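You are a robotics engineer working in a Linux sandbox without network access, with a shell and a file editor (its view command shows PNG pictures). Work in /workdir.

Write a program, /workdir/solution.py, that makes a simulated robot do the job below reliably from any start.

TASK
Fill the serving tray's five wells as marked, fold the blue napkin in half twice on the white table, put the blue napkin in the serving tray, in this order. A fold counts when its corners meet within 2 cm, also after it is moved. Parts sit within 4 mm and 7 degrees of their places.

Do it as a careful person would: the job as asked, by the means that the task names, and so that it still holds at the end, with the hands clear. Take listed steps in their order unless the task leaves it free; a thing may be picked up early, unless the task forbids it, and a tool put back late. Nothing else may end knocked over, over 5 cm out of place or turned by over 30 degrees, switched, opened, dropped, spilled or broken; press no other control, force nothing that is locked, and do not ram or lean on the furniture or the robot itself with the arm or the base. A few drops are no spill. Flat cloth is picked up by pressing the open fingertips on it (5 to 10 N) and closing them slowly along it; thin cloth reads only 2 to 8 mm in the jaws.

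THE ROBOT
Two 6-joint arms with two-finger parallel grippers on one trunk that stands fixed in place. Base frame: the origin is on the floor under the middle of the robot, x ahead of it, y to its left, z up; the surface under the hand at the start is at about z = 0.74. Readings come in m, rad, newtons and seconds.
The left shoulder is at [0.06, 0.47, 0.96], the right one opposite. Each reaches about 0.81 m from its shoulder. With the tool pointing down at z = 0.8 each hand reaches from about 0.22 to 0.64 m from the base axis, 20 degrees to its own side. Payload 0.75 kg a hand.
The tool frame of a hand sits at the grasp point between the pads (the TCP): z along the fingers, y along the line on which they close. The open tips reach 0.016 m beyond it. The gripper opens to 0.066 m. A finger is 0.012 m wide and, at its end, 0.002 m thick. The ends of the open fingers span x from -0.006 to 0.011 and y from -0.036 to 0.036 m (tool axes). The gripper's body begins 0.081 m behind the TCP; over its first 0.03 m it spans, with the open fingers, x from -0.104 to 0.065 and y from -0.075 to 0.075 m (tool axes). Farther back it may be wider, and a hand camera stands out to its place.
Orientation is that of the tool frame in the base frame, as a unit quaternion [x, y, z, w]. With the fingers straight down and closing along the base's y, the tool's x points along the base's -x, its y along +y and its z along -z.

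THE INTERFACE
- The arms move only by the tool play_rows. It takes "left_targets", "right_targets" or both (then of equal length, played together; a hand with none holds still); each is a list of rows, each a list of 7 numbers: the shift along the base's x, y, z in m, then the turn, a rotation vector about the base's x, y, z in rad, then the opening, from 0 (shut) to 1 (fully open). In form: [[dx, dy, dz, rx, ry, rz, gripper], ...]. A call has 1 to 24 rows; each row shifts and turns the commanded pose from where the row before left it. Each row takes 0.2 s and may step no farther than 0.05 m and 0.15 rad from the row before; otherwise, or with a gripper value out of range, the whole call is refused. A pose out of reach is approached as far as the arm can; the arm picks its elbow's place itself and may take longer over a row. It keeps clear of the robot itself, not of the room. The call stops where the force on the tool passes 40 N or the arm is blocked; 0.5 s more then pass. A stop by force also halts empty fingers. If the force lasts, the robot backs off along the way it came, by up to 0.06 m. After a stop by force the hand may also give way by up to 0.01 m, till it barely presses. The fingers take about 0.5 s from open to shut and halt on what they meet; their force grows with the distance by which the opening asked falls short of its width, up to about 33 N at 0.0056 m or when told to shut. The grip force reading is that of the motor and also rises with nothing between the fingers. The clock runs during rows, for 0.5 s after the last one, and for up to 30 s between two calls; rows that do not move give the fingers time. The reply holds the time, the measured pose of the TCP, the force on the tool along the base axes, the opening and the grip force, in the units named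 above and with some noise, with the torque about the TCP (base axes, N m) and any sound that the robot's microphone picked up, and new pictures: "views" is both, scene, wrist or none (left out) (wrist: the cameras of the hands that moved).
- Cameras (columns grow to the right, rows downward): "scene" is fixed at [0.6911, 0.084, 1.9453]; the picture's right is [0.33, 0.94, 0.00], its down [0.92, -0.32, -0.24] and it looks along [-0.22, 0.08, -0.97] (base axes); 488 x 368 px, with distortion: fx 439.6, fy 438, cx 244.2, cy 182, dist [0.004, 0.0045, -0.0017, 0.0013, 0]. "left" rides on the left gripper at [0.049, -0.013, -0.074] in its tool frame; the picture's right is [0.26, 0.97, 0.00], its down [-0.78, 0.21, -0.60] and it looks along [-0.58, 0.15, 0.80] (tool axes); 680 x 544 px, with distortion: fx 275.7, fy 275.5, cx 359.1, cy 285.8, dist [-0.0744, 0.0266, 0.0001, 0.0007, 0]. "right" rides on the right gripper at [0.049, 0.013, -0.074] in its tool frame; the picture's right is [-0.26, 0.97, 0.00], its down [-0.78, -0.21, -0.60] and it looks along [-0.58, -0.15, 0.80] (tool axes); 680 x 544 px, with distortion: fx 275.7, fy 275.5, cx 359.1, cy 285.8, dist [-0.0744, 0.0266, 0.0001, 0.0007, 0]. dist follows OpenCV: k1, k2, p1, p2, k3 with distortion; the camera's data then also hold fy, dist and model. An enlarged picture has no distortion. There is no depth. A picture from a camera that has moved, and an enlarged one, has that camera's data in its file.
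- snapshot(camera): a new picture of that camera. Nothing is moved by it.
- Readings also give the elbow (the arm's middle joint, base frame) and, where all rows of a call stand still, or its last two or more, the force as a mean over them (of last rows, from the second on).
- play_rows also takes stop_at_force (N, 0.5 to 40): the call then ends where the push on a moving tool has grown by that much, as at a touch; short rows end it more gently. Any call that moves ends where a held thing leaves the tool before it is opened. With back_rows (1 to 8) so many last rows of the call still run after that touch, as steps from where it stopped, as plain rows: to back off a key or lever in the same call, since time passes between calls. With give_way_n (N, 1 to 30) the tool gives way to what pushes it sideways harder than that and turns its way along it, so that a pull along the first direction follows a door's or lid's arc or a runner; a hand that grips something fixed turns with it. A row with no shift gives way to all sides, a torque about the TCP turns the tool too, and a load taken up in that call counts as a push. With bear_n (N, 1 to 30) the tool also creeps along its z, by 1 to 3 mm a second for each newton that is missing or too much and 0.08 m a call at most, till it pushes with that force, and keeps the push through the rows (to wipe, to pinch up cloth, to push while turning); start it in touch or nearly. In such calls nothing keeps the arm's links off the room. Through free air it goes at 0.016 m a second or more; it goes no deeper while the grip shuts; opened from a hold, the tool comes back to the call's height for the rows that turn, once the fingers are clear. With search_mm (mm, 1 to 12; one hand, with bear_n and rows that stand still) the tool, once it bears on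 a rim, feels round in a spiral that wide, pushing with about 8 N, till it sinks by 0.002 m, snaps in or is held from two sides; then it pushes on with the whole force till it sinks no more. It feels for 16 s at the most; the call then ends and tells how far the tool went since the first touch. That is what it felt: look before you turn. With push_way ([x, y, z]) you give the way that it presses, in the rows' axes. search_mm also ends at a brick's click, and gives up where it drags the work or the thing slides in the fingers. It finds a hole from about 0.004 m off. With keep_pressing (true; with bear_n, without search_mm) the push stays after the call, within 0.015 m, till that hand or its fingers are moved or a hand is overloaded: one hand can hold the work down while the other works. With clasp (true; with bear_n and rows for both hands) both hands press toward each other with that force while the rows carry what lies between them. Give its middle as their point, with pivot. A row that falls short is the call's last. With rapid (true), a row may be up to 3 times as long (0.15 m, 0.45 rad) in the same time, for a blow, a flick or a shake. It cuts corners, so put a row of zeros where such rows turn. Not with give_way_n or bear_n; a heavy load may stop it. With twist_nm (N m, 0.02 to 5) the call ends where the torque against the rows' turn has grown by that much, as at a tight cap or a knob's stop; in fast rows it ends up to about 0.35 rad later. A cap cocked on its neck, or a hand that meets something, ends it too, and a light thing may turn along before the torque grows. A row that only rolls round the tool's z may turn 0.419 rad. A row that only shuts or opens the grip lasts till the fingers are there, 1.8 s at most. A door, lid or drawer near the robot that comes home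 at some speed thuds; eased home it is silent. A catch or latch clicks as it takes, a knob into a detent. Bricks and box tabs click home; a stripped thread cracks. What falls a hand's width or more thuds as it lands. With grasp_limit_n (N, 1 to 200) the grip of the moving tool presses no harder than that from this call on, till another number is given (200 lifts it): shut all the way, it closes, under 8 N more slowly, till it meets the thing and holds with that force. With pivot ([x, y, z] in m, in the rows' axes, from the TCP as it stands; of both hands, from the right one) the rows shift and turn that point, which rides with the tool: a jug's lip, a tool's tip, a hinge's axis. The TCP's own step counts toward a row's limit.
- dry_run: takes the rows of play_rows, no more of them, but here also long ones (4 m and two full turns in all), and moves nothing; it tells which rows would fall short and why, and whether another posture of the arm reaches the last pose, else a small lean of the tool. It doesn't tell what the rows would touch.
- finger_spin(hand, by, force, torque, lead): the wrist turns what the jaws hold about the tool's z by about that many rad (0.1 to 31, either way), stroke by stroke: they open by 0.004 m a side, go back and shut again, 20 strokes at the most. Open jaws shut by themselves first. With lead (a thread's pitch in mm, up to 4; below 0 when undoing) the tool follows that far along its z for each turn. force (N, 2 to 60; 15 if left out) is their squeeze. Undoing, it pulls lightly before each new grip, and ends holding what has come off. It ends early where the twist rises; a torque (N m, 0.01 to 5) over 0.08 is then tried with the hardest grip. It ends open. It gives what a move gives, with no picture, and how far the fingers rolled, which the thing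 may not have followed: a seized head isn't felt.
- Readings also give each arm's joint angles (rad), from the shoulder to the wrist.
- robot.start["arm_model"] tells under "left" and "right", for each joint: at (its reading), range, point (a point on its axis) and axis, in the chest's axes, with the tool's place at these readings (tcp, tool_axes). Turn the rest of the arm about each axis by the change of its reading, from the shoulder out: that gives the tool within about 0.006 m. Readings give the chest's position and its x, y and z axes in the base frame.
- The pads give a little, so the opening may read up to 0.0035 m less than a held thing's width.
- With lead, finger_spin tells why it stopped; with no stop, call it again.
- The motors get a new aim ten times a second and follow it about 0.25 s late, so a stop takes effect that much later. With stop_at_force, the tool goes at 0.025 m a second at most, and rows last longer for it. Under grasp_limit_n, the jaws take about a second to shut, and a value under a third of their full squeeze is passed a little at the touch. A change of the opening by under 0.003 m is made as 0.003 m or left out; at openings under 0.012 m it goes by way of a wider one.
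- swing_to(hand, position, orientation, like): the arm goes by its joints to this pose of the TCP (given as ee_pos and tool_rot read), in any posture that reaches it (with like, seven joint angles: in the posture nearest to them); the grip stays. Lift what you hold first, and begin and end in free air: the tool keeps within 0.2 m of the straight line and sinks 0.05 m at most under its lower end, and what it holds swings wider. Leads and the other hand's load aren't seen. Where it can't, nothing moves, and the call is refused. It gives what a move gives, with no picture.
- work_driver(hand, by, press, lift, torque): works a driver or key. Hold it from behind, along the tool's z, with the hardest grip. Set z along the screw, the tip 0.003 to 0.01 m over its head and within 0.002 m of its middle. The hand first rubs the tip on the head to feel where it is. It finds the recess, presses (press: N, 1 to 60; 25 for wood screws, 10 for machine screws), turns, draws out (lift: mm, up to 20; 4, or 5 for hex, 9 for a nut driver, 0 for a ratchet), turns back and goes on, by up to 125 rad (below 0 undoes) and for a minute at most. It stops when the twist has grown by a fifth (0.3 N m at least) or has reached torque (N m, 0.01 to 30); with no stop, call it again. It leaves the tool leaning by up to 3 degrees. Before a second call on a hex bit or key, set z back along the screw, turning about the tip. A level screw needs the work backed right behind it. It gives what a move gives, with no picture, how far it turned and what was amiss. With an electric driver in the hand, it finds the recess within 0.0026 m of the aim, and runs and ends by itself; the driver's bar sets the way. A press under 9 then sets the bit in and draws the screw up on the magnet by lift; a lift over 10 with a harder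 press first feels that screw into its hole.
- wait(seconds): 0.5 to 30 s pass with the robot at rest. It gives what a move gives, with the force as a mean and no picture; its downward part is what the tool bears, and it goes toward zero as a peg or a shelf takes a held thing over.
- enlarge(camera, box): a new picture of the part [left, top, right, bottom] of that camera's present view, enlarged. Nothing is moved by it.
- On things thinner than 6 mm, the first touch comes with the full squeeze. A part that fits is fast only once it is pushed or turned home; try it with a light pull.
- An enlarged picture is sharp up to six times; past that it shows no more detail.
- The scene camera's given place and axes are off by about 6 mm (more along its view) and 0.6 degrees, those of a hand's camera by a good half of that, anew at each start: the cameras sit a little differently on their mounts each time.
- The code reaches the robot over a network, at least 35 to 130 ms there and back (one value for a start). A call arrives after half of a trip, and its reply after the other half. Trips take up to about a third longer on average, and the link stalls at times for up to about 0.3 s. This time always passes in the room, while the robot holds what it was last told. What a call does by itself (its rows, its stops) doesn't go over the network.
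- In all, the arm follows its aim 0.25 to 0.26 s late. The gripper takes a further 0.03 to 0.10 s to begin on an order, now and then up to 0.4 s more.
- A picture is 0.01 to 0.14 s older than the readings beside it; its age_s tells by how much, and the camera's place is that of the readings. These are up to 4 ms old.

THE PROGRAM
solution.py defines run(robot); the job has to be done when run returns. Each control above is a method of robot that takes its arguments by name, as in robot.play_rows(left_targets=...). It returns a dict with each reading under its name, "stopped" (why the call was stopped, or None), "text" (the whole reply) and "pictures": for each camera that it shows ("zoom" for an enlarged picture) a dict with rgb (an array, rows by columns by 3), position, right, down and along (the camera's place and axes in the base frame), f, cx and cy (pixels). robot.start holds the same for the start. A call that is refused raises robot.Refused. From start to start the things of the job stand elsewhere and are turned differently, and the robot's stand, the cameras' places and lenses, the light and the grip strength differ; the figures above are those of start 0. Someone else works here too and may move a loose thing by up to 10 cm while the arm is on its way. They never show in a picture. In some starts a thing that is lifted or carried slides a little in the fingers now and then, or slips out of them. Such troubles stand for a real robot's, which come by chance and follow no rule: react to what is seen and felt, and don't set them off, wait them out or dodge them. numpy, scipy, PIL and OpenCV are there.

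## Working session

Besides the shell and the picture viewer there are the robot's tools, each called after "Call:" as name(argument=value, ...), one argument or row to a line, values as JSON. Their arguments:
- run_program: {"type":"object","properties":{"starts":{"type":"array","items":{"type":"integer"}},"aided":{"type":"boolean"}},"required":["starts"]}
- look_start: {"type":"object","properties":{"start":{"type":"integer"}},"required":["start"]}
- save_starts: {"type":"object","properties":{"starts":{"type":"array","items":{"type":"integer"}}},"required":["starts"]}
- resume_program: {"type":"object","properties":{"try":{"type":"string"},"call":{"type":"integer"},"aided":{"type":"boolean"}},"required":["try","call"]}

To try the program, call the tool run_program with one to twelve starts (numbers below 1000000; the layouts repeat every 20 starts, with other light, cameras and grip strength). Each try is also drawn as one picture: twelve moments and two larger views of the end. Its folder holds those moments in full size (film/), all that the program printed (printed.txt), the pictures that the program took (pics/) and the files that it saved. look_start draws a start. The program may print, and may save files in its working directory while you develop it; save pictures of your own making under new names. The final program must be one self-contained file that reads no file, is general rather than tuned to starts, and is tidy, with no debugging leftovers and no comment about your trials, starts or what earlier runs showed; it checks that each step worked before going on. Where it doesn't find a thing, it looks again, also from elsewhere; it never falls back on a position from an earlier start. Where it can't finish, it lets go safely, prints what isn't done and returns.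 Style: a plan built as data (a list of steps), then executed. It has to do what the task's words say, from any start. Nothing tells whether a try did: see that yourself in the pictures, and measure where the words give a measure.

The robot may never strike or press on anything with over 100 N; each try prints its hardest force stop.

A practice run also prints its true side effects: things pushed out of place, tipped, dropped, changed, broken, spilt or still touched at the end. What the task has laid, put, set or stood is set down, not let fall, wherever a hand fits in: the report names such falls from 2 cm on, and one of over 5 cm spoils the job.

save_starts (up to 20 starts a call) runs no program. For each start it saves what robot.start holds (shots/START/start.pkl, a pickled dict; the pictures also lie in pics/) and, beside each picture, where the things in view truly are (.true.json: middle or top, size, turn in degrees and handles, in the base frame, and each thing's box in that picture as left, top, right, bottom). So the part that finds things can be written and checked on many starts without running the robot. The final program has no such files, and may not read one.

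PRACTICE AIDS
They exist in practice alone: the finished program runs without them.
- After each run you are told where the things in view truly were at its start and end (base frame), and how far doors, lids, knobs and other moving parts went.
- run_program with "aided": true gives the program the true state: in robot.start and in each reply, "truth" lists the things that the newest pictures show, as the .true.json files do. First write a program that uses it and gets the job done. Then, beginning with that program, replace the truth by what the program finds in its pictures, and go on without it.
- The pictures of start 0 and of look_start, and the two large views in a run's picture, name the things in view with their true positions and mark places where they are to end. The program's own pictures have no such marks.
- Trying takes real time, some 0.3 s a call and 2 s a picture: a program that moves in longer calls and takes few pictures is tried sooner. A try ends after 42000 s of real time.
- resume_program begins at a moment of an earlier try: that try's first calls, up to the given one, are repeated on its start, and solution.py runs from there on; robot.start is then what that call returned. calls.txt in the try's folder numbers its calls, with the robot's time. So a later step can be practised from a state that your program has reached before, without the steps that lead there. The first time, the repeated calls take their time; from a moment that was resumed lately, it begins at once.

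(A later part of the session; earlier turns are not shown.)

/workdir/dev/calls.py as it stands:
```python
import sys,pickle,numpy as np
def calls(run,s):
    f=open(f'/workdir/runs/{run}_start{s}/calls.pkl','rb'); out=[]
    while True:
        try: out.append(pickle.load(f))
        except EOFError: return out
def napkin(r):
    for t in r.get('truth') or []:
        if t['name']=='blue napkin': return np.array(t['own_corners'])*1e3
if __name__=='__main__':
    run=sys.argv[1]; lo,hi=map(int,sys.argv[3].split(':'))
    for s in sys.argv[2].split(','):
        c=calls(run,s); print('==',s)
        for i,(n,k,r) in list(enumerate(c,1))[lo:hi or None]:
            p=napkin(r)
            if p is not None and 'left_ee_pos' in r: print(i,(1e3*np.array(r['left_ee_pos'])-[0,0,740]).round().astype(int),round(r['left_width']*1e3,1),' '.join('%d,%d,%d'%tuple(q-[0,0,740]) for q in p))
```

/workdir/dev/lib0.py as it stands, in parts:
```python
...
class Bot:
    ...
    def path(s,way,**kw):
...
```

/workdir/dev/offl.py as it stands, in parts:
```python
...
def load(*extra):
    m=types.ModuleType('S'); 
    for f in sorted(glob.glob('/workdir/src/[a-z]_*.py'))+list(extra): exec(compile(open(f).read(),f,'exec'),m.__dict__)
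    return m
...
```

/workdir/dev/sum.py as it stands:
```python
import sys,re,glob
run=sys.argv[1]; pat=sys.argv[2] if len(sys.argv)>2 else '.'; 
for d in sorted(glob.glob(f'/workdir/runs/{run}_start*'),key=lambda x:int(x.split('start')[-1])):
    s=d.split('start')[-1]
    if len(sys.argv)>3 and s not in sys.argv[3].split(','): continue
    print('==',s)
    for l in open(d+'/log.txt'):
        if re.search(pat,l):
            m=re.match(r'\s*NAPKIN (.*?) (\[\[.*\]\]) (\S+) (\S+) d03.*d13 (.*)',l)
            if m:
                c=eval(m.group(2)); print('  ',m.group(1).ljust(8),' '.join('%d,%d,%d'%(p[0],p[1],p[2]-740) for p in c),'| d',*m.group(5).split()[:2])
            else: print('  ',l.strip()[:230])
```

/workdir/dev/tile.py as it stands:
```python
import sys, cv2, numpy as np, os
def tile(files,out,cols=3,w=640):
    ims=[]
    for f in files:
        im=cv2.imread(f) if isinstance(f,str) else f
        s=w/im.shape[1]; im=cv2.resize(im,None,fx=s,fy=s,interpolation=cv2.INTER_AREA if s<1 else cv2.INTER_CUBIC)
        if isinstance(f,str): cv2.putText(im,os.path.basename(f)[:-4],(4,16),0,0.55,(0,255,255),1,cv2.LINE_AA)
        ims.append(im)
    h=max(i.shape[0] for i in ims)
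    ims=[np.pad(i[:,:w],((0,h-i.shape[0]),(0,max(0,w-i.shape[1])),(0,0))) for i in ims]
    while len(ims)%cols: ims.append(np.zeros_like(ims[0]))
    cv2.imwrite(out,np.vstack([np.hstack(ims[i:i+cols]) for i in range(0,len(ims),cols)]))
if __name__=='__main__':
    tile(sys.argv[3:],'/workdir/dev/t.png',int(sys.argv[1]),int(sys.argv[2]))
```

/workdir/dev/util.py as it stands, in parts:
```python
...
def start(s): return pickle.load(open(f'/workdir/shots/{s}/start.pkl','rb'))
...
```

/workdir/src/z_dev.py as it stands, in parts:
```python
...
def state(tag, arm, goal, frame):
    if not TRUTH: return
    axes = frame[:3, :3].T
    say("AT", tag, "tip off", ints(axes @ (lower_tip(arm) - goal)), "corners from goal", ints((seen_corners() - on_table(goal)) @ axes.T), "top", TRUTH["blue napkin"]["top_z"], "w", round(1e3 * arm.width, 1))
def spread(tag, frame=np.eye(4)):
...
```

View /workdir/dev/t.png

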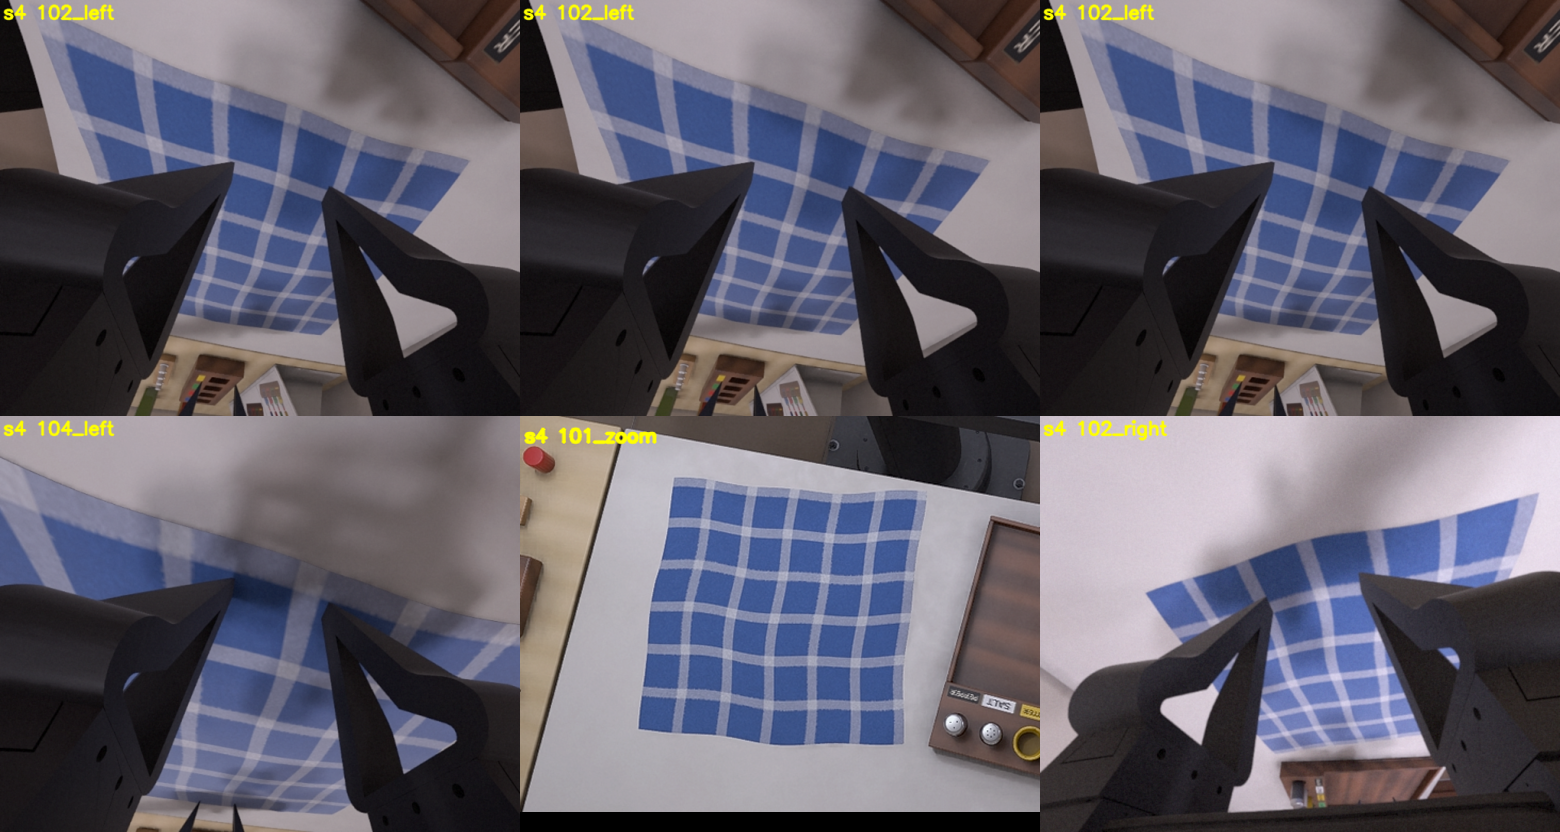

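```bash
cd /workdir && ls runs/033_start4/ runs/033_start4/pics | grep -v json | tr '\n' ' ' | cut -c1-2500; echo; tail -32 runs/033_start4/calls.txt | cut -c1-160; cat runs/033_start4/pics/102_left.json | cut -c1-600
```

```text
runs/033_start4/: calls.pkl calls.txt film film.png log.txt pics printed.txt solution.py  runs/033_start4/pics: 000_left.png 000_right.png 000_scene.png 002_scene.png 003_zoom.png 004_left.png 006_left.png 007_left.png 009_left.png 011_left.png 012_left.png 014_left.png 015_left.png 016_left.png 017_left.png 019_left.png 020_left.png 021_left.png 024_left.png 025_left.png 027_left.png 029_left.png 030_left.png 032_left.png 033_left.png 034_left.png 035_left.png 036_left.png 038_left.png 039_left.png 041_left.png 043_left.png 044_left.png 047_left.png 048_left.png 050_left.png 051_left.png 052_left.png 053_left.png 054_left.png 056_left.png 058_left.png 059_left.png 061_left.png 063_left.png 064_left.png 066_left.png 067_left.png 068_left.png 069_left.png 072_left.png 073_left.png 074_left.png 077_left.png 078_left.png 080_left.png 081_left.png 082_left.png 083_left.png 084_left.png 087_left.png 090_scene.png 091_zoom.png 092_right.png 094_right.png 100_scene.png 101_zoom.png 102_left.png 102_right.png 104_left.png 104_right.png 106_left.png 106_right.png 108_left.png 108_right.png 112_left.png 112_right.png 117_scene.png 118_zoom.png 120_scene.png 121_zoom.png 122_right.png 124_right.png 125_left.png 127_left.png 128_left.png 129_left.png 

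74 132.8 s play_rows
75 135.2 s play_rows
76 137.5 s play_rows
77 138.9 s play_rows
78 143.2 s play_rows
79 143.2 s snapshot
80 143.5 s enlarge
81 148.3 s play_rows
82 149.7 s play_rows
83 152.2 s play_rows
84 155.6 s play_rows
85 157.3 s play_rows
86 161.2 s play_rows
87 164.2 s play_rows
88 165.4 s swing_to
89 169.5 s play_rows
90 170.5 s play_rows
91 172.3 s play_rows
92 176.1 s play_rows
93 176.2 s snapshot
94 176.5 s enlarge
95 177.7 s play_rows
96 177.8 s snapshot
97 178.1 s enlarge
98 182.5 s play_rows
99 183.9 s play_rows
100 186.9 s play_rows
101 189.3 s play_rows
102 193.2 s play_rows
103 196.6 s play_rows
104 198.6 s play_rows
105 200.5 s play_rows
{"position": [0.4297, 0.1488, 0.9273], "right": [0.9234, 0.3827, 0.0299], "down": [0.3018, -0.7721, 0.5592], "along": [0.237, -0.5074, -0.8285], "f": 275.7, "cx": 359.1, "cy": 285.8, "fy": 275.5, "dist": [-0.0744, 0.0266, 0.0001, 0.0007, 0], "model": "radial", "age_s": 0.015}
```

```bash
cd /workdir && cat > dev/pic2.py <<'E'
"""usage: pic2.py COLS WIDTH run:starts:kind:call,call ... (pictures by my call number, nearest at or after)"""
import sys, glob, os, cv2, numpy as np; sys.path.insert(0,'/workdir/dev')
from tile import tile
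from calls import calls
def files(run,s,kind):
    d=f'/workdir/runs/{run}_start{s}/pics/'
    ids=sorted({int(os.path.basename(x).split('_')[0]) for x in glob.glob(d+'*.png')})[1:]
    withpics=[i for i,(n,k,r) in enumerate(calls(run,s),1) if n in('snapshot','enlarge') or k.get('views') not in (None,'none')]
    if len(ids)!=len(withpics): print('count mismatch',len(ids),len(withpics))
    return {c:f for c,i in zip(withpics,ids) for f in [f'{d}{i:03d}_{kind}.png'] if os.path.exists(f)}
if __name__=='__main__':
    ims=[]
    for a in sys.argv[3:]:
        run,starts,kind,idx=a.split(':')
        for s in starts.split(','):
            fs=files(run,s,kind)
            for i in map(int,idx.split(',')):
                c=min(x for x in fs if x>=i) if i>=0 else sorted(fs)[i]
                im=cv2.LUT(cv2.imread(fs[c]),((np.arange(256)/255)**0.8*255).astype('uint8')); cv2.putText(im,f's{s} {c} {kind}',(4,24),0,0.8*im.shape[1]/680,(0,255,255),2,cv2.LINE_AA); ims.append(im)
    tile(ims,'/workdir/dev/t.png',int(sys.argv[1]),int(sys.argv[2]))
E
python3 dev/pic2.py 3 520 033:4:left:89,101,102,104 033:4:zoom:94 033:4:right:98
```

```text
(no output)
```

View /workdir/dev/t.png

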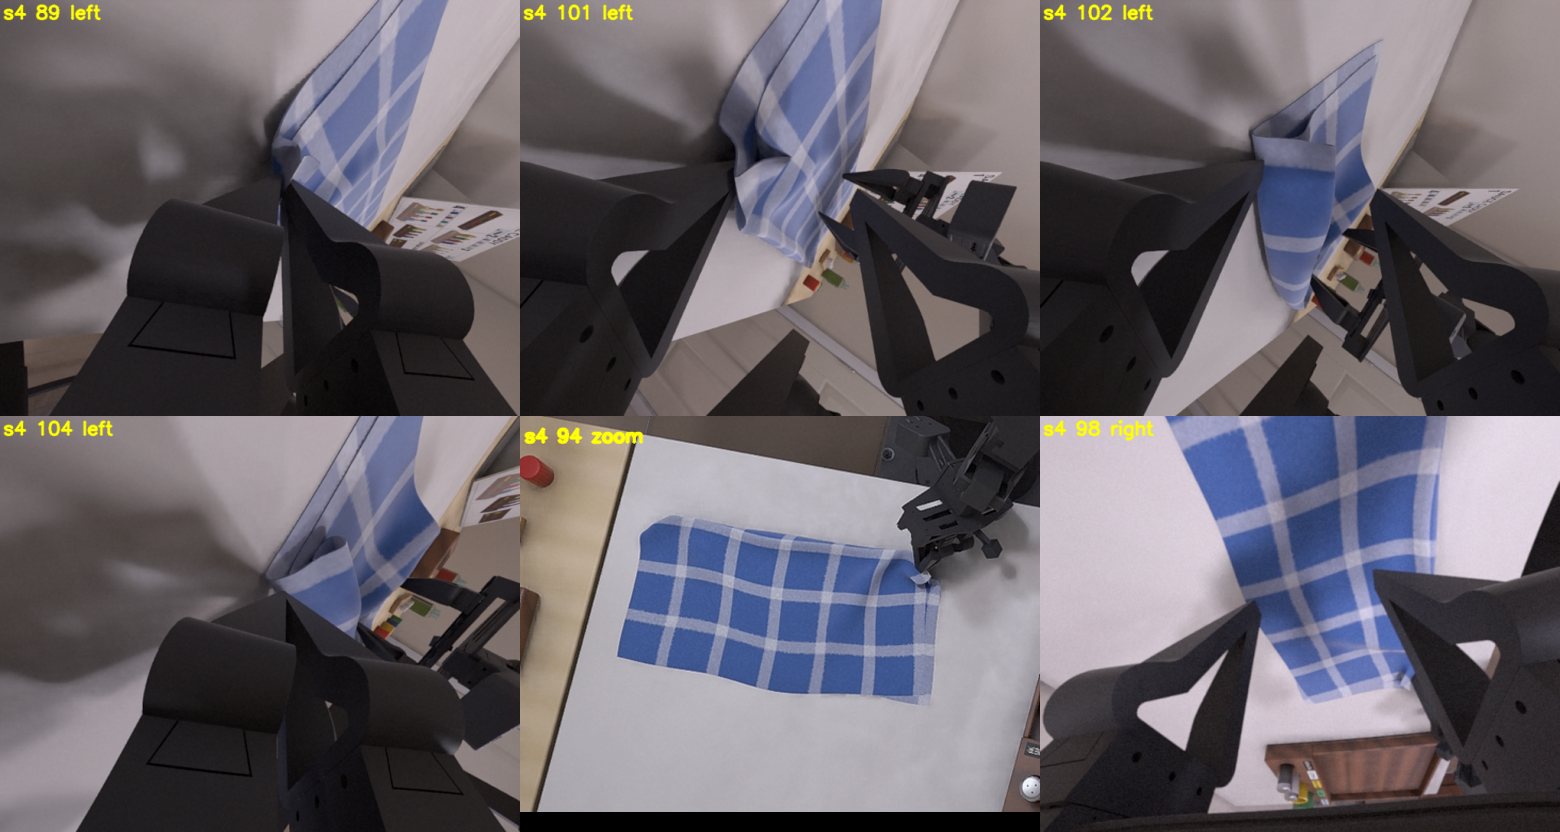

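```bash
cd /workdir && for s in 0 1 3 7 9 10 14 17 18 19; do grep -B1 "AT open" runs/033_start$s/log.txt | head -1 | sed "s/^\[\([0-9]*\)\].*/$s \1/"; done > /tmp/o.txt; cat /tmp/o.txt | tr '\n' ';'; python3 dev/sum.py 033 'AT (pinned|open|slid|round)' | sed 's/corners from goal//; s/\], \[/][/g; s/, /,/g' | cut -c1-120; python3 dev/pic2.py 4 400 $(awk '$1==1||$1==9||$1==17||$1==18||$1==7||$1==3{print "033:"$1":left:"$2","$2+1}' /tmp/o.txt)
```

```text
0 207;1 244;3 176;7 116;9 91;10 319;14 142;17 105;18 93;19 88;== 0
   AT pinned tip off [-4,4,2]  [[154,43,1][153,-323,1][152,-327,1][137,38,2]] top 0.758 w 1.9
   AT open tip off [1,1,-1]  [[156,43,1][153,-323,1][152,-327,1][141,39,2]] top 0.76 w 55.5
   AT slid tip off [-2,-1,-1]  [[48,30,3][44,-336,1][42,-340,1][35,25,5]] top 0.763 w 55.5
   AT round tip off [0,1,0]  [[50,29,9][44,-336,1][42,-340,1][36,24,10]] top 0.758 w 55.5
== 1
   AT pinned tip off [-4,4,1]  [[154,43,1][152,-321,1][155,-327,2][143,40,2]] top 0.763 w 1.6
   AT open tip off [3,2,1]  [[155,43,1][152,-321,1][155,-327,2][145,41,2]] top 0.766 w 54.4
   AT slid tip off [-1,-1,0]  [[46,29,4][41,-335,1][44,-340,2][36,25,6]] top 0.765 w 54.4
   AT round tip off [-1,-1,0]  [[47,28,5][41,-335,1][44,-340,2][38,24,9]] top 0.759 w 54.4
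== 3
   AT pinned tip off [-4,4,3]  [[153,44,1][154,-322,1][153,-326,1][140,39,2]] top 0.76 w 1.8
   AT open tip off [0,0,-1]  [[154,45,1][154,-322,1][153,-326,1][142,40,2]] top 0.766 w 54.5
   AT slid tip off [1,0,0]  [[49,30,3][46,-336,1][44,-340,1][38,25,5]] top 0.765 w 54.5
   AT round tip off [1,-1,0]  [[51,29,6][46,-336,1][44,-340,1][40,24,9]] top 0.759 w 54.5
== 4
   AT pinned tip off [-4,4,2]  [[150,45,1][132,-321,1][153,-327,1][139,39,2]] top 0.76 w 1.7
   AT open tip off [1,0,0]  [[150,45,1][132,-321,1][153,-327,1][141,37,2]] top 0.766 w 54.9
   AT slid tip off [-2,-2,0]  [[123,-35,1][17,-333,1][33,-341,1][111,-37,2]] top 0.775 w 54.9
   AT round tip off [0,0,0]  [[125,-41,1][16,-333,1][33,-341,1][114,-43,2]] top 0.775 w 54.9
== 6
   AT pinned tip off [-5,4,2]  [[137,56,1][164,-308,1][164,-330,1][153,36,1]] top 0.756 w 1.9
   AT open tip off [1,1,0]  [[137,57,1][164,-308,1][163,-330,1][155,36,1]] top 0.759 w 55.4
   AT slid tip off [-1,-2,0]  [[27,42,13][40,-317,1][39,-339,1][46,22,3]] top 0.771 w 55.4
   AT round tip off [-1,0,-2]  [[32,40,17][40,-317,1][39,-339,1][48,22,5]] top 0.763 w 55.4
== 7
   AT pinned tip off [-4,4,5]  [[156,38,1][147,-328,1][149,-332,2][141,36,2]] top 0.759 w 1.6
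   AT open tip off [2,0,1]  [[157,38,1][147,-328,1][149,-332,2][142,35,2]] top 0.764 w 55.2
   AT slid tip off [-3,-3,0]  [[50,30,3][40,-337,1][42,-340,2][37,26,4]] top 0.763 w 55.2
   AT round tip off [2,2,0]  [[51,29,6][40,-337,1][42,-340,2][38,26,8]] top 0.759 w 55.2
== 9
   AT pinned tip off [-4,4,3]  [[158,38,1][153,-327,1][154,-328,2][140,38,2]] top 0.761 w 1.9
   AT open tip off [0,2,0]  [[158,38,1][153,-327,1][154,-328,2][142,38,2]] top 0.761 w 54.6
   AT slid tip off [0,0,1]  [[49,27,3][44,-338,1][45,-339,2][36,26,5]] top 0.762 w 54.6
   AT round tip off [-1,0,-1]  [[50,26,5][44,-338,1][45,-339,2][38,25,9]] top 0.761 w 54.6
== 10
   AT pinned tip off [-4,4,2]  [[159,38,1][156,-329,1][154,-332,1][145,35,2]] top 0.758 w 2.0
   AT open tip off [2,0,0]  [[160,39,1][156,-329,1][154,-332,1][145,36,2]] top 0.758 w 54.7
   AT slid tip off [-1,-2,-1]  [[49,30,5][45,-337,1][43,-340,1][35,25,6]] top 0.763 w 54.7
   AT round tip off [1,0,0]  [[50,29,8][45,-337,1][43,-340,1][36,25,10]] top 0.758 w 54.7
== 14
   AT pinned tip off [-4,4,2]  [[155,41,1][158,-325,1][157,-331,1][143,36,2]] top 0.758 w 2.3
   AT open tip off [0,2,0]  [[156,42,1][158,-325,1][157,-331,1][145,36,2]] top 0.764 w 54.8
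   AT slid tip off [0,-1,-1]  [[46,32,4][46,-333,1][45,-339,1][38,26,4]] top 0.764 w 54.8
   AT round tip off [-2,1,0]  [[48,31,8][46,-333,1][45,-339,1][39,25,9]] top 0.758 w 54.8
== 17
   AT pinned tip off [-4,4,1]  [[152,44,1][155,-321,1][154,-325,1][131,39,2]] top 0.76 w 2.0
   AT open tip off [0,0,0]  [[153,45,1][155,-321,1][154,-325,1][134,39,2]] top 0.761 w 54.4
   AT slid tip off [-1,0,0]  [[57,24,3][45,-335,1][44,-339,1][37,20,7]] top 0.763 w 54.4
   AT round tip off [1,0,0]  [[56,25,2][45,-335,1][44,-339,1][37,20,10]] top 0.76 w 54.4
== 18
   AT pinned tip off [-4,4,4]  [[153,41,1][151,-324,1][149,-328,1][140,36,2]] top 0.759 w 1.8
   AT open tip off [0,0,-1]  [[154,42,1][151,-324,1][149,-328,1][140,38,2]] top 0.763 w 55.1
   AT slid tip off [0,-1,1]  [[49,30,4][46,-334,1][44,-337,1][36,25,6]] top 0.764 w 55.1
   AT round tip off [0,0,-1]  [[50,30,3][46,-333,1][44,-337,1][38,25,8]] top 0.757 w 55.1
== 19
   AT pinned tip off [-4,4,5]  [[157,45,1][156,-320,1][155,-326,1][148,38,2]] top 0.763 w 2.0
   AT open tip off [0,0,0]  [[158,45,1][156,-320,1][155,-326,1][150,39,2]] top 0.763 w 55.4
   AT slid tip off [0,0,1]  [[45,32,3][42,-332,1][42,-338,1][39,25,4]] top 0.763 w 55.4
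   AT round tip off [-1,-1,-1]  [[46,30,8][42,-332,1][42,-338,1][40,24,8]] top 0.757 w 55.4
```

View /workdir/dev/t.png

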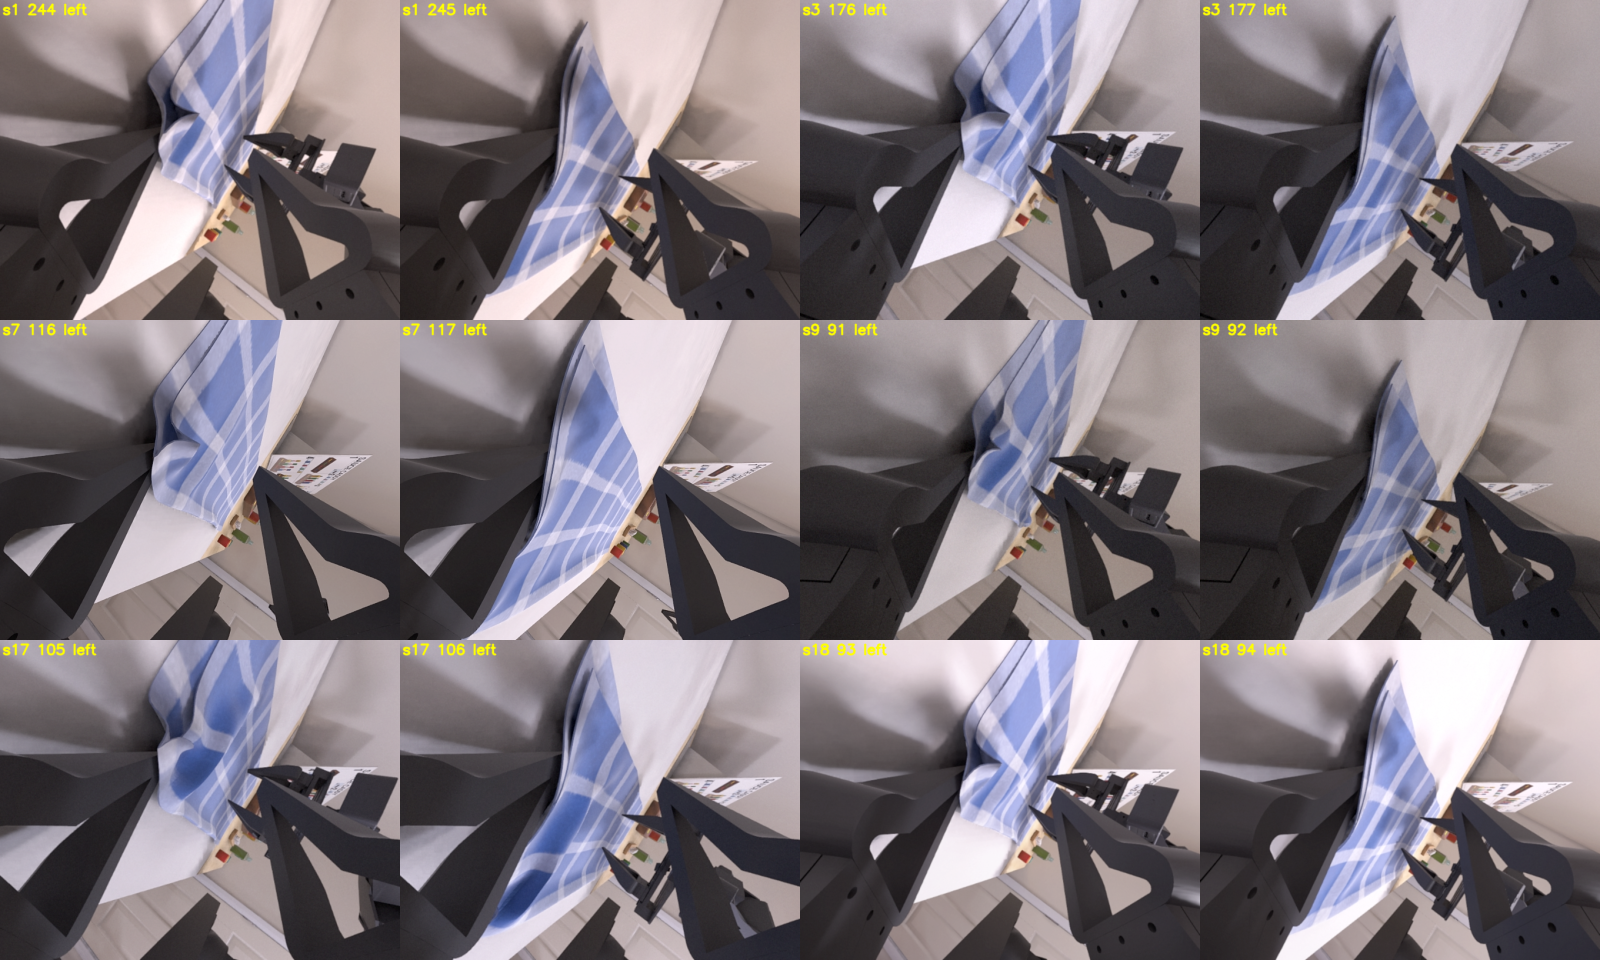

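```bash
cd /workdir && python3 - <<'E'
import sys; sys.path.insert(0,'dev')
from pic2 import *
ims=[]
for s,c in [(4,101),(1,244),(3,176),(7,116),(9,91),(17,105),(18,93),(0,207),(10,319),(14,142),(19,88),(6,132)]:
    fs=files('033',s,'left'); im=cv2.imread(fs[min(x for x in fs if x>=c)])[130:370,200:440]
    im=cv2.LUT(im,((np.arange(256)/255)**0.6*255).astype('uint8')); im=cv2.resize(im,(400,400),interpolation=cv2.INTER_CUBIC)
    cv2.putText(im,f's{s}',(4,24),0,0.8,(0,255,255),2); ims.append(im)
tile(ims,'dev/t.png',4,400)
E
```

```text
(no output)
```

View /workdir/dev/t.png

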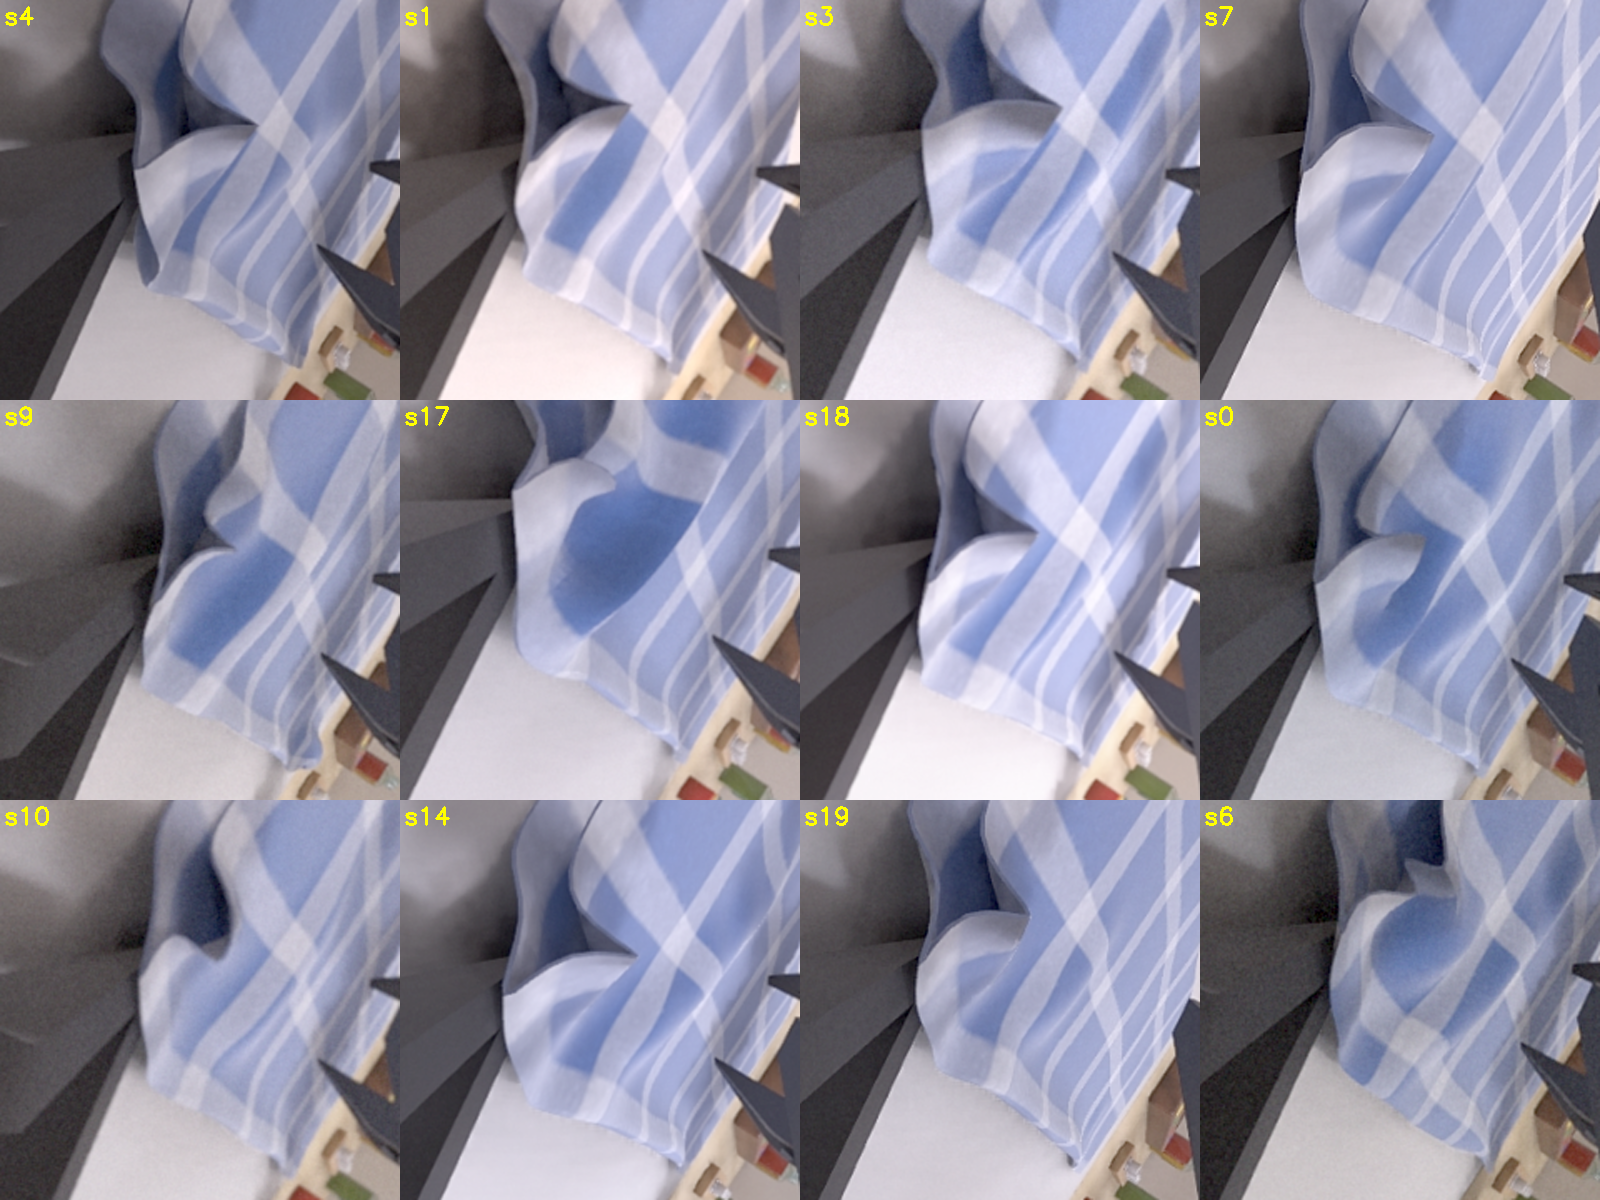

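```bash
cd /workdir && echo S3; sed -n '/STEP stand the salt/,/STEP stand the pepper/p' runs/033_start3/log.txt | grep -E "^\[|grips|foot|NOT" | cut -c1-260 | head -64; echo S7; sed -n '/STEP lay the/,$p' runs/033_start7/log.txt | grep -E "^\[|bearings|stack" | cut -c1-200 | head -12;  echo S14; sed -n '/STEP lay the/,$p' runs/033_start14/log.txt | grep -E "^\[|bearings|stack" | cut -c1-200 | head -6
```

```text
S3
    grips salt shaker 3.42 lean 38.0 -1.0 [115.5  66.9] room 16 7
[50] t=100.8 (137) | l [524.3 455.3 840. ] e[ 1.2 -0.1  3. ] F[2. 0. 2.] w48.8 
[51] t=102.1 (138) | l [522.6 454.2 823.4] e[ 0.5 -0.3  1.1] F[ 2. -0.  3.] w48.8 
[52] t=103.5 (139) | l [524.1 455.5 791.1] e[ 0.5 -0.2  0.6] F[ 0. -1.  3.] w48.8 
[53] t=104.6 (141) | l [523.5 455.8 790.2] e[-0.7  0.2 -1. ] F[ 4. -2.  3.] w25.8 
[54] t=106.0 (142) | l [523.  455.7 789.8] e[-1.2  0.1 -1.4] F[0. 0. 0.] w47.6 
[55] t=106.9 (143) | l [524.  454.8 829.6] e[ 0.9 -1.  -0.1] F[-1.  0. -5.] w47.6 
[56] t=110.0 (144) | l [ 244.   562.1 1004.2] e[3.9 2.1 4.4] F[-1. -2. -4.] w47.6 | r [ 239.7 -499.2  999.5] e[-0.3  0.8 -0.5] F[0. 2. 2.] w66.0 
[59] t=114.5 (151) | l [560.3 391.7 907.9] e[1.9 0.  3.1] F[-11.   2.  -1.] w64.6 
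[60] t=117.5 (153) | l [545.8 333.8 906.6] e[0.4 0.9 1.8] F[ 4. -0.  2.] w64.6 
    grips salt shaker 3.35 lean 38.0 1.0 [ 40.5 105.2] room 21 8
[61] t=123.8 (158) | l [519.1 456.  835.1] e[1.3 0.7 2.1] F[0. 0. 1.] w49.7 
[62] t=125.0 (160) | l [516.8 455.7 819.4] e[-1.2  0.5  0.1] F[ 0. -0.  3.] w49.7 
[63] t=126.4 (161) | l [520.  451.1 794.7] e[-0.6 -1.3  5.3] F[-2.  0.  1.] w49.7 
[64] t=127.7 (162) | l [522.6 451.3 831. ] e[ 2.7  0.1 -3.4] F[ 1.  1. -4.] w49.7 
[65] t=133.2 (165) | l [277.5 548.3 988.5] e[1.9 2.  3.3] F[ 4.  0. -2.] w49.7 | r [ 239.6 -500.2 1000.4] e[-0.4 -0.2  0.4] F[-3.  0. -4.] w66.0 
[66] t=134.6 (167) | l [ 242.4  560.4 1003.1] e[2.4 0.5 3.3] F[4. 0. 2.] w49.7 | r [ 239.8 -500.2 1000.6] e[-0.2 -0.2  0.6] F[-3.  2. -2.] w66.0 
[69] t=139.0 (172) | l [561.1 393.6 909.5] e[2.6 2.  4.7] F[-12.   1.  -1.] w65.8 
[70] t=141.8 (175) | l [545.4 334.3 904. ] e[-0.1  1.3 -0.7] F[ 5. -2. -1.] w65.8 
    grips salt shaker 3.54 lean 33.0 -1.0 [-137.6  -56.1] room 25 9
[71] t=148.5 (180) | l [520.  455.5 839.6] e[1.2 3.2 2.9] F[2. 0. 3.] w47.6 
[72] t=149.7 (182) | l [518.4 452.  823.6] e[-0.3 -0.6  1.4] F[-0.  0.  3.] w47.6 
[73] t=151.1 (183) | l [515.8 450.8 790.3] e[-2.2  0.2  0.2] F[-8. -2.  3.] w47.6 
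[74] t=152.3 (185) | l [516.  450.7 790.4] e[ 0.2 -0.1  0.1] F[-11.  -2.   3.] w25.1 
[75] t=153.3 (186) | l [516.  450.9 790.1] e[ 0.5  0.2 -0.2] F[-5. -1.  2.] w48.1 
[76] t=154.3 (186) | l [520.1 451.  831. ] e[4.2 0.1 1.2] F[ 2.  1. -3.] w48.1 
[77] t=159.1 (189) | l [ 242.6  561.6 1002.9] e[2.5 1.7 3.2] F[5. 2. 2.] w48.1 | r [ 240.9 -499.7  998.5] e[ 0.9  0.3 -1.5] F[ 0. -1.  2.] w66.0 
[80] t=163.6 (195) | l [559.3 393.5 909.6] e[0.9 1.9 4.9] F[-12.   2.  -2.] w64.2 
[81] t=166.4 (197) | l [545.6 332.7 904.8] e[ 0.2 -0.2  0.1] F[1. 0. 2.] w64.2 
    grips salt shaker 3.76 lean 38.0 1.0 [ 62.4 105.1] room 24 8
[82] t=172.1 (202) | l [516.1 456.8 834.7] e[-1.4  1.4  1.2] F[-3. -1.  3.] w49.0 
[83] t=173.3 (203) | l [514.6 456.  817.7] e[-2.1 -0.5 -1.4] F[-5. -1.  3.] w49.0 
[84] t=174.7 (204) | l [516.5 455.2 786.5] e[-1.2  0.4 -1. ] F[-5. -1.  3.] w49.0 
[85] t=176.5 (206) | l [518.2 455.6 787.5] e[1.7 0.4 1. ] F[-5. -1.  4.] w26.5 
[86] t=179.8 (211) | l [694.6 322.9 847.4] e[ 1.   1.9 16.2] F[-32.   1.   7.] w26.5 
    foot salt shaker [ 0.9  3.5 32.4]
[87] t=180.8 (213) | l [696.7 323.7 847.5] e[2.4 1.  8.7] F[-19.   2.   7.] w26.2 left hand out of reach, approached as far as the arm can: row 2 (row 2: joint 2 at its end (1 is at the shoulder); short by 0.004 m and 0.0 rad) 
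[88] t=182.0 (215) | l [697.4 319.8 848.3] e[ 3.2 -1.1 23.6] F[11. -0. -2.] w26.2 stops so far: 1, the hardest at 40 N stopped in row 3 (left hand): the force on the tool passed its limit at 40 N (the readings are from after the stop); the commanded pose is no
    foot salt shaker [ 4.9 -1.3 34.9]
[89] t=184.4 (218) | l [696.8 321.4 832.5] e[ 2.5  0.9 12.8] F[13. -0. -2.] w26.2 stops so far: 1, the hardest at 40 N 
    foot salt shaker [ 4.   0.8 19. ]
[90] t=186.0 (221) | l [696.  320.1 825.2] e[ 1.9 -0.6  7.4] F[ 9.  1. -0.] w26.2 stops so far: 1, the hardest at 40 N 
    foot salt shaker [ 2.8 -1.  11.7]
[91] t=187.6 (223) | l [693.  320.3 820.2] e[-0.8 -0.5  3.5] F[-1. -0.  2.] w26.2 stops so far: 1, the hardest at 40 N 
    foot salt shaker [-0.3 -0.4  6.6]
[92] t=189.1 (225) | l [697.3 320.8 828.7] e[ 3.8  0.  17.3] F[ 4.  0. -3.] w26.2 stops so far: 2, the hardest at 40 N stopped in row 4 (left hand): the force on the tool passed its limit at 40 N (the readings are from after the stop); the commanded pose is no
    foot salt shaker [ 4.3  0.2 15. ]
[93] t=191.5 (228) | l [704.1 320.6 836.2] e[10.2 -0.3 38.2] F[-5.  0.  5.] w26.2 stops so far: 2, the hardest at 40 N 
    foot salt shaker [12.6 -0.5 22.7]
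    NOT SEATED the salt shaker is caught on the rim
[94] t=193.0 (230) | l [709.7 319.6 907. ] e[ 5.9 -0.9 41.4] F[-14.   1.   7.] w26.2 stops so far: 2, the hardest at 40 N 
[96] t=196.5 (234) | l [523.6 454.2 857.3] e[ 5.5 -0.3 25.3] F[ 8.  1. -4.] w26.0 stops so far: 2, the hardest at 40 N 
[97] t=198.0 (236) | l [520.6 452.9 813. ] e[ 2.2 -1.4 13.7] F[1. 0. 4.] w26.0 stops so far: 2, the hardest at 40 N 
[98] t=200.0 (238) | l [520.7 453.3 802.3] e[ -0.2   0.3 -10.8] F[ 1. -0.  3.] w26.0 stops so far: 2, the hardest at 40 N 
[99] t=201.4 (239) | l [521.  454.9 802.3] e[0.2 1.6 0. ] F[ 1. -1. -1.] w48.1 stops so far: 2, the hardest at 40 N 
[100] t=202.8 (240) | l [523.8 457.5 849.3] e[3.  2.6 2.3] F[ 2. -2. -4.] w48.1 stops so far: 2, the hardest at 40 N 
[101] t=207.7 (243) | l [ 241.1  561.3 1004.7] e[1.  1.3 4.8] F[5. 2. 2.] w48.1 | r [ 239.4 -499.6 1001.4] e[-0.6  0.4  1.4] F[ 0.  2. -3.] w66.0 stops so far: 2, the hardest at 40 N 
[104] t=212.1 (249) | l [559.5 393.6 909. ] e[1.1 2.  4.2] F[-12.   2.  -1.] w64.2 stops so far: 2, the hardest at 40 N 
[105] t=215.1 (252) | l [547.3 333.4 906.2] e[2.1 0.5 1.4] F[13. -3. -1.] w64.2 stops so far: 2, the hardest at 40 N 
    grips salt shaker 3.87 lean 28.0 1.0 [ -93.1 -140.6] room 18 5
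[106] t=221.3 (256) | l [521.5 445.6 880.8] e[ 0.9 -0.1  2.9] F[ 8. -2. -3.] w49.0 stops so far: 2, the hardest at 40 N 
[107] t=222.5 (257) | l [521.4 446.5 839.1] e[0.7 0.8 4.9] F[ 1. -1.  4.] w49.0 stops so far: 2, the hardest at 40 N 
[108] t=223.7 (259) | l [519.1 446.8 821. ] e[-0.7  0.4  1.4] F[ 2. -1.  4.] w49.0 stops so far: 2, the hardest at 40 N 
[109] t=225.1 (260) | l [519.1 447.9 786.1] e[-1.1  1.5 -1.7] F[-2. -0.  4.] w49.0 stops so far: 2, the hardest at 40 N 
S7
[143] t=288.6 (533) | l [239.3 560.  999.8] e[-0.4  0.1  0. ] F[ 1. -2. -5.] w46.4 | r [ 238.7 -499.  1001. ] e[-1.1  0.8  1.2] F[ 5. -2.  3.] w44.0 
[146] t=290.9 (536) | l [240.  559.9 999.6] e[ 0.3 -0.  -0.2] F[6. 2. 3.] w46.4 | r [ 239.2 -500.8  998.3] e[-0.6 -1.  -1.4] F[-5.  1. -5.] w44.0 
    stack [448, -1] [191, 186] 7.783560634741469
[149] t=295.4 (541) | l [439.4  80.4 852.1] e[-2.1  1.8  1.4] F[-10.  10.   1.] w58.4 
    bearings left 47 0.59 2.1 [ 0.3 -1.6  1.5 -2.2 -0.9 -0.6] [0. 0. 0.]
[150] t=299.3 (544) | l [ 239.5  560.1 1000.3] e[-0.2  0.2  0.5] F[ 0. -1. -4.] w58.4 | r [ 240.8 -499.1 1001.1] e[1.  0.7 1.3] F[ 0. -0. -2.] w44.0 
[153] t=301.7 (547) | l [ 240.5  560.7 1000.2] e[0.8 0.8 0.4] F[5. 1. 3.] w58.4 | r [ 240.8 -500.8 1000.2] e[ 1.  -0.9  0.4] F[1. 1. 3.] w44.0 
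    stack [448, -1] [191, 186] 7.783560634741469
[156] t=306.1 (552) | l [440.7  76.2 854.4] e[-1.2  1.   3.7] F[-9. 10.  0.] w61.2 
    bearings left 45 0.54 2.3 [ 0.3 -1.7  1.5 -2.5 -1.1 -1.1] [0. 0. 0.]
[157] t=310.0 (554) | l [238.8 559.9 996.3] e[-0.9 -0.  -3.5] F[ 0. -1. -6.] w61.2 | r [ 239.2 -499.7  999.6] e[-0.6  0.1 -0.1] F[ 2. -0. -0.] w44.0 
[160] t=312.4 (558) | l [ 241.   559.8 1001.1] e[ 1.3 -0.1  1.2] F[-4. -3. -3.] w61.2 | r [ 239.7 -499.4  999.7] e[-0.1  0.4 -0.1] F[2. 1. 1.] w44.0 
S14
[170] t=337.8 (566) | l [ 240.9  560.8 1000. ] e[1.1 0.7 0.1] F[-0. -2. -1.] w46.4 | r [ 240.3 -501.   999.3] e[ 0.3 -0.8 -0.3] F[-1. -2. -4.] w43.7 
[173] t=340.4 (569) | l [ 239.8  560.8 1000.1] e[-0.   0.7  0.2] F[ 2.  1. -0.] w46.4 | r [ 240.6 -500.9 1000.9] e[ 0.6 -0.7  1.3] F[-3.  0. -3.] w43.7 
    stack [454, -9] [189, 185] 6.709854897215466
[176] t=345.4 (573) | l [447.7  68.6 851.9] e[-1.6 -0.8  1. ] F[-10.  11.   0.] w58.6 
    bearings left 31 0.33 0.6 [-0.2 -0.   0.5 -0.9  0.1  0.4] [0. 0. 0.]
[177] t=349.3 (576) | l [ 240.3  559.3 1001.5] e[ 0.5 -0.8  1.6] F[ 0. -2. -3.] w58.6 | r [ 240.  -499.3  997. ] e[ 0.1  0.9 -2.6] F[ 3. -2.  2.] w43.7 
```

```bash
cd /workdir && sed -n '/STEP stand the salt/,/^\[86\]/p' runs/033_start3/log.txt | grep -E "grips|sighted|bearings|\] t=.*w2[56]" | cut -c1-120 | head -44; python3 - <<'E'
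import sys,pickle; sys.path.insert(0,'dev')
from calls import calls
c=calls('033',3)
for i in range(85,94): print(i+1,c[i][2]['left_joint angles'],c[i][2]['left_ee_pos'])
st=pickle.load(open('shots/3/start.pkl','rb')); print(st['arm_model']['left']['range'])
import glob,numpy as np
for d in glob.glob('runs/033_start*'):
    s=int(d.split('start')[-1]); a=np.array([[r['left_joint angles'][1],r['right_joint angles'][1]] for n,k,r in calls('033',s) if 'left_joint angles' in r]); print(s,a.max(0),end='; ')
E
python3 dev/pic2.py 3 520 033:3:left:53,74,85 033:7:left:149 033:14:left:176 033:14:zoom:175
```

```text
    grips salt shaker 3.42 lean 38.0 -1.0 [115.5  66.9] room 16 7
    bearings left 76 0.95 1.9 [-2.8 -0.1 -0.1 -0.   4.5 -3.1] [-0.9  0.1 -0.3]
    sighted salt shaker 0.81 [-2.  -0.8] [ 0.5  0.6 49.7]
    bearings left 48 0.96 0.8 [-0.9  0.1 -0.  -0.1  1.8 -1.4] [-0.3  0.1 -0.2]
    sighted salt shaker 0.45 [ 0.4 -1.4] [ 0.4  1.2 33.1]
    sighted salt shaker 0.77 [0.6 1.2] [ 0.1 -1.4 33.1]
[53] t=104.6 (141) | l [523.5 455.8 790.2] e[-0.7  0.2 -1. ] F[ 4. -2.  3.] w25.8 
    bearings left 15 0.75 0.6 [-0.3  0.7 -0.   0.1  1.  -0.1] [-0.1  0.3 -0. ]
    bearings left 15 0.75 0.3 [-0.6  0.8 -0.1 -0.1  0.5 -1.7] [-0.6  0.7 -0.5]
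    sighted salt shaker 0.29 [0.3 3.6] [ 0.4 -3.4  0.1]
    bearings left 270 0.92 1.1 [0.4 0.3 1.  0.6 0.4 2.6] [0.1 0.1 0.4]
    bearings left 181 0.99 1.2 [-0.8  0.2  0.9  1.3  2.1 -0.4] [-0.3  0.1 -0.1]
    grips salt shaker 3.35 lean 38.0 1.0 [ 40.5 105.2] room 21 8
    bearings left 215 0.89 1.0 [-0.1 -1.   0.1 -2.7 -0.1  1.1] [-0.1 -0.4  0.2]
    sighted salt shaker 0.68 [-1.2  0.3] [ 1.6 -0.3 47.4]
    bearings left 196 0.84 0.5 [-0.2  0.  -0.2  0.5  1.5 -0.4] [-0.   0.  -0.1]
    sighted salt shaker 0.42 [0. 0.] [-1.1  0.5 32.1]
    sighted salt shaker 0.81 [ 0.  -1.4] [-1.1  1.9 32.1]
    bearings left 269 0.91 1.2 [ 0.4  0.2  1.2 -0.2  0.7  0.5] [0.2 0.1 0.1]
    bearings left 182 1.0 0.7 [-0.  -0.3  0.6  0.   0.7 -0.7] [-0.  -0.1 -0.1]
    grips salt shaker 3.54 lean 33.0 -1.0 [-137.6  -56.1] room 25 9
    bearings left 190 0.9 1.8 [ 0.2  0.9  0.6 -4.6  3.1  0.6] [0.1 0.4 0.1]
    sighted salt shaker 0.57 [-0.4  0.6] [ 1.8  3.6 49.8]
    bearings left 171 0.9 1.3 [ 0.   0.4  0.2 -4.1  1.2  1.1] [0.  0.2 0.2]
    sighted salt shaker 0.51 [ 0.1 -0.5] [-0.1  0.  33.4]
    sighted salt shaker 0.69 [-0.9 -1.7] [ 0.9  1.2 33.4]
[74] t=152.3 (185) | l [516.  450.7 790.4] e[ 0.2 -0.1  0.1] F[-11.  -2.   3.] w25.1 
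    bearings left 81 0.55 1.2 [-0.4  0.3  0.2 -3.4  1.8  0. ] [-0.2  0.1  0. ]
    sighted salt shaker 0.25 [-2.8 -2. ] [0.8 2.1 0.5]
    bearings left 271 0.91 1.2 [ 0.6  0.3  0.8  2.2 -1.2  0.7] [0.2 0.1 0.1]
    bearings left 180 0.98 0.6 [-0.3  0.1  0.5  0.7  0.6 -0.7] [-0.1  0.  -0.1]
    grips salt shaker 3.76 lean 38.0 1.0 [ 62.4 105.1] room 24 8
    bearings left 132 0.8 1.2 [-0.8 -0.8  0.6 -0.3 -2.7  0.8] [-0.4 -0.3  0.1]
    sighted salt shaker 0.65 [-1.7  0.8] [-0.6 -0.3 48. ]
    bearings left 93 0.78 0.9 [ 0.  -0.1  0.  -2.5 -0.5  2.1] [-0.  -0.   0.3]
    sighted salt shaker 0.58 [0.4 0.1] [-1.9 -0.6 30.2]
    sighted salt shaker 0.83 [ 0.5 -1.5] [-2.1  1.  30.2]
[85] t=176.5 (206) | l [518.2 455.6 787.5] e[1.7 0.4 1. ] F[-5. -1.  4.] w26.5 
    bearings left 34 0.72 1.0 [-0.5 -0.8  0.1 -1.4 -0.6  2.6] [-0.2 -0.3  0.4]
    sighted salt shaker 0.83 [ 0.2 -1.1] [0.4 0.8 0.6]
[86] t=179.8 (211) | l [694.6 322.9 847.4] e[ 1.   1.9 16.2] F[-32.   1.   7.] w26.5 
86 [0.047, 1.19, 0.0, 0.414, 0.593, 1.307, 2.046] [0.7015, 0.3314, 0.8449]
87 [0.047, 1.192, 0.0, 0.408, 0.593, 1.299, 2.042] [0.7039, 0.3315, 0.8465]
88 [0.049, 1.192, 0.0, 0.41, 0.614, 1.29, 2.04] [0.7045, 0.3276, 0.8472]
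89 [0.049, 1.199, 0.0, 0.445, 0.609, 1.26, 2.033] [0.7035, 0.3295, 0.8312]
90 [0.049, 1.203, 0.0, 0.466, 0.62, 1.244, 2.025] [0.7024, 0.3283, 0.8237]
91 [0.049, 1.203, 0.0, 0.478, 0.618, 1.246, 2.023] [0.6994, 0.3286, 0.8186]
92 [0.049, 1.199, 0.0, 0.459, 0.613, 1.248, 2.023] [0.7036, 0.329, 0.8273]
93 [0.051, 1.199, 0.0, 0.442, 0.618, 1.227, 2.035] [0.7108, 0.3287, 0.8351]
94 [0.051, 1.164, 0.0, 0.284, 0.599, 1.332, 2.11] [0.717, 0.3275, 0.9065]
[[-3.05433, 3.05433], [-1.81514, 1.22173], [0.0, 0.0], [0.03491, 3.10669], [-3.05433, 3.05433], [-1.8326, 2.19911], [-3.05433, 3.05433]]
1 [1.07  0.894]; 4 [1.059 0.89 ]; 9 [1.066 0.812]; 17 [1.002 0.89 ]; 14 [1.108 0.82 ]; 7 [1.086 0.881]; 19 [1.052 0.939]; 18 [1.054 0.81 ]; 3 [1.203 0.885]; 6 [1.136 0.998]; 0 [1.012 0.794]; 10 [1.087 0.827]; 
```

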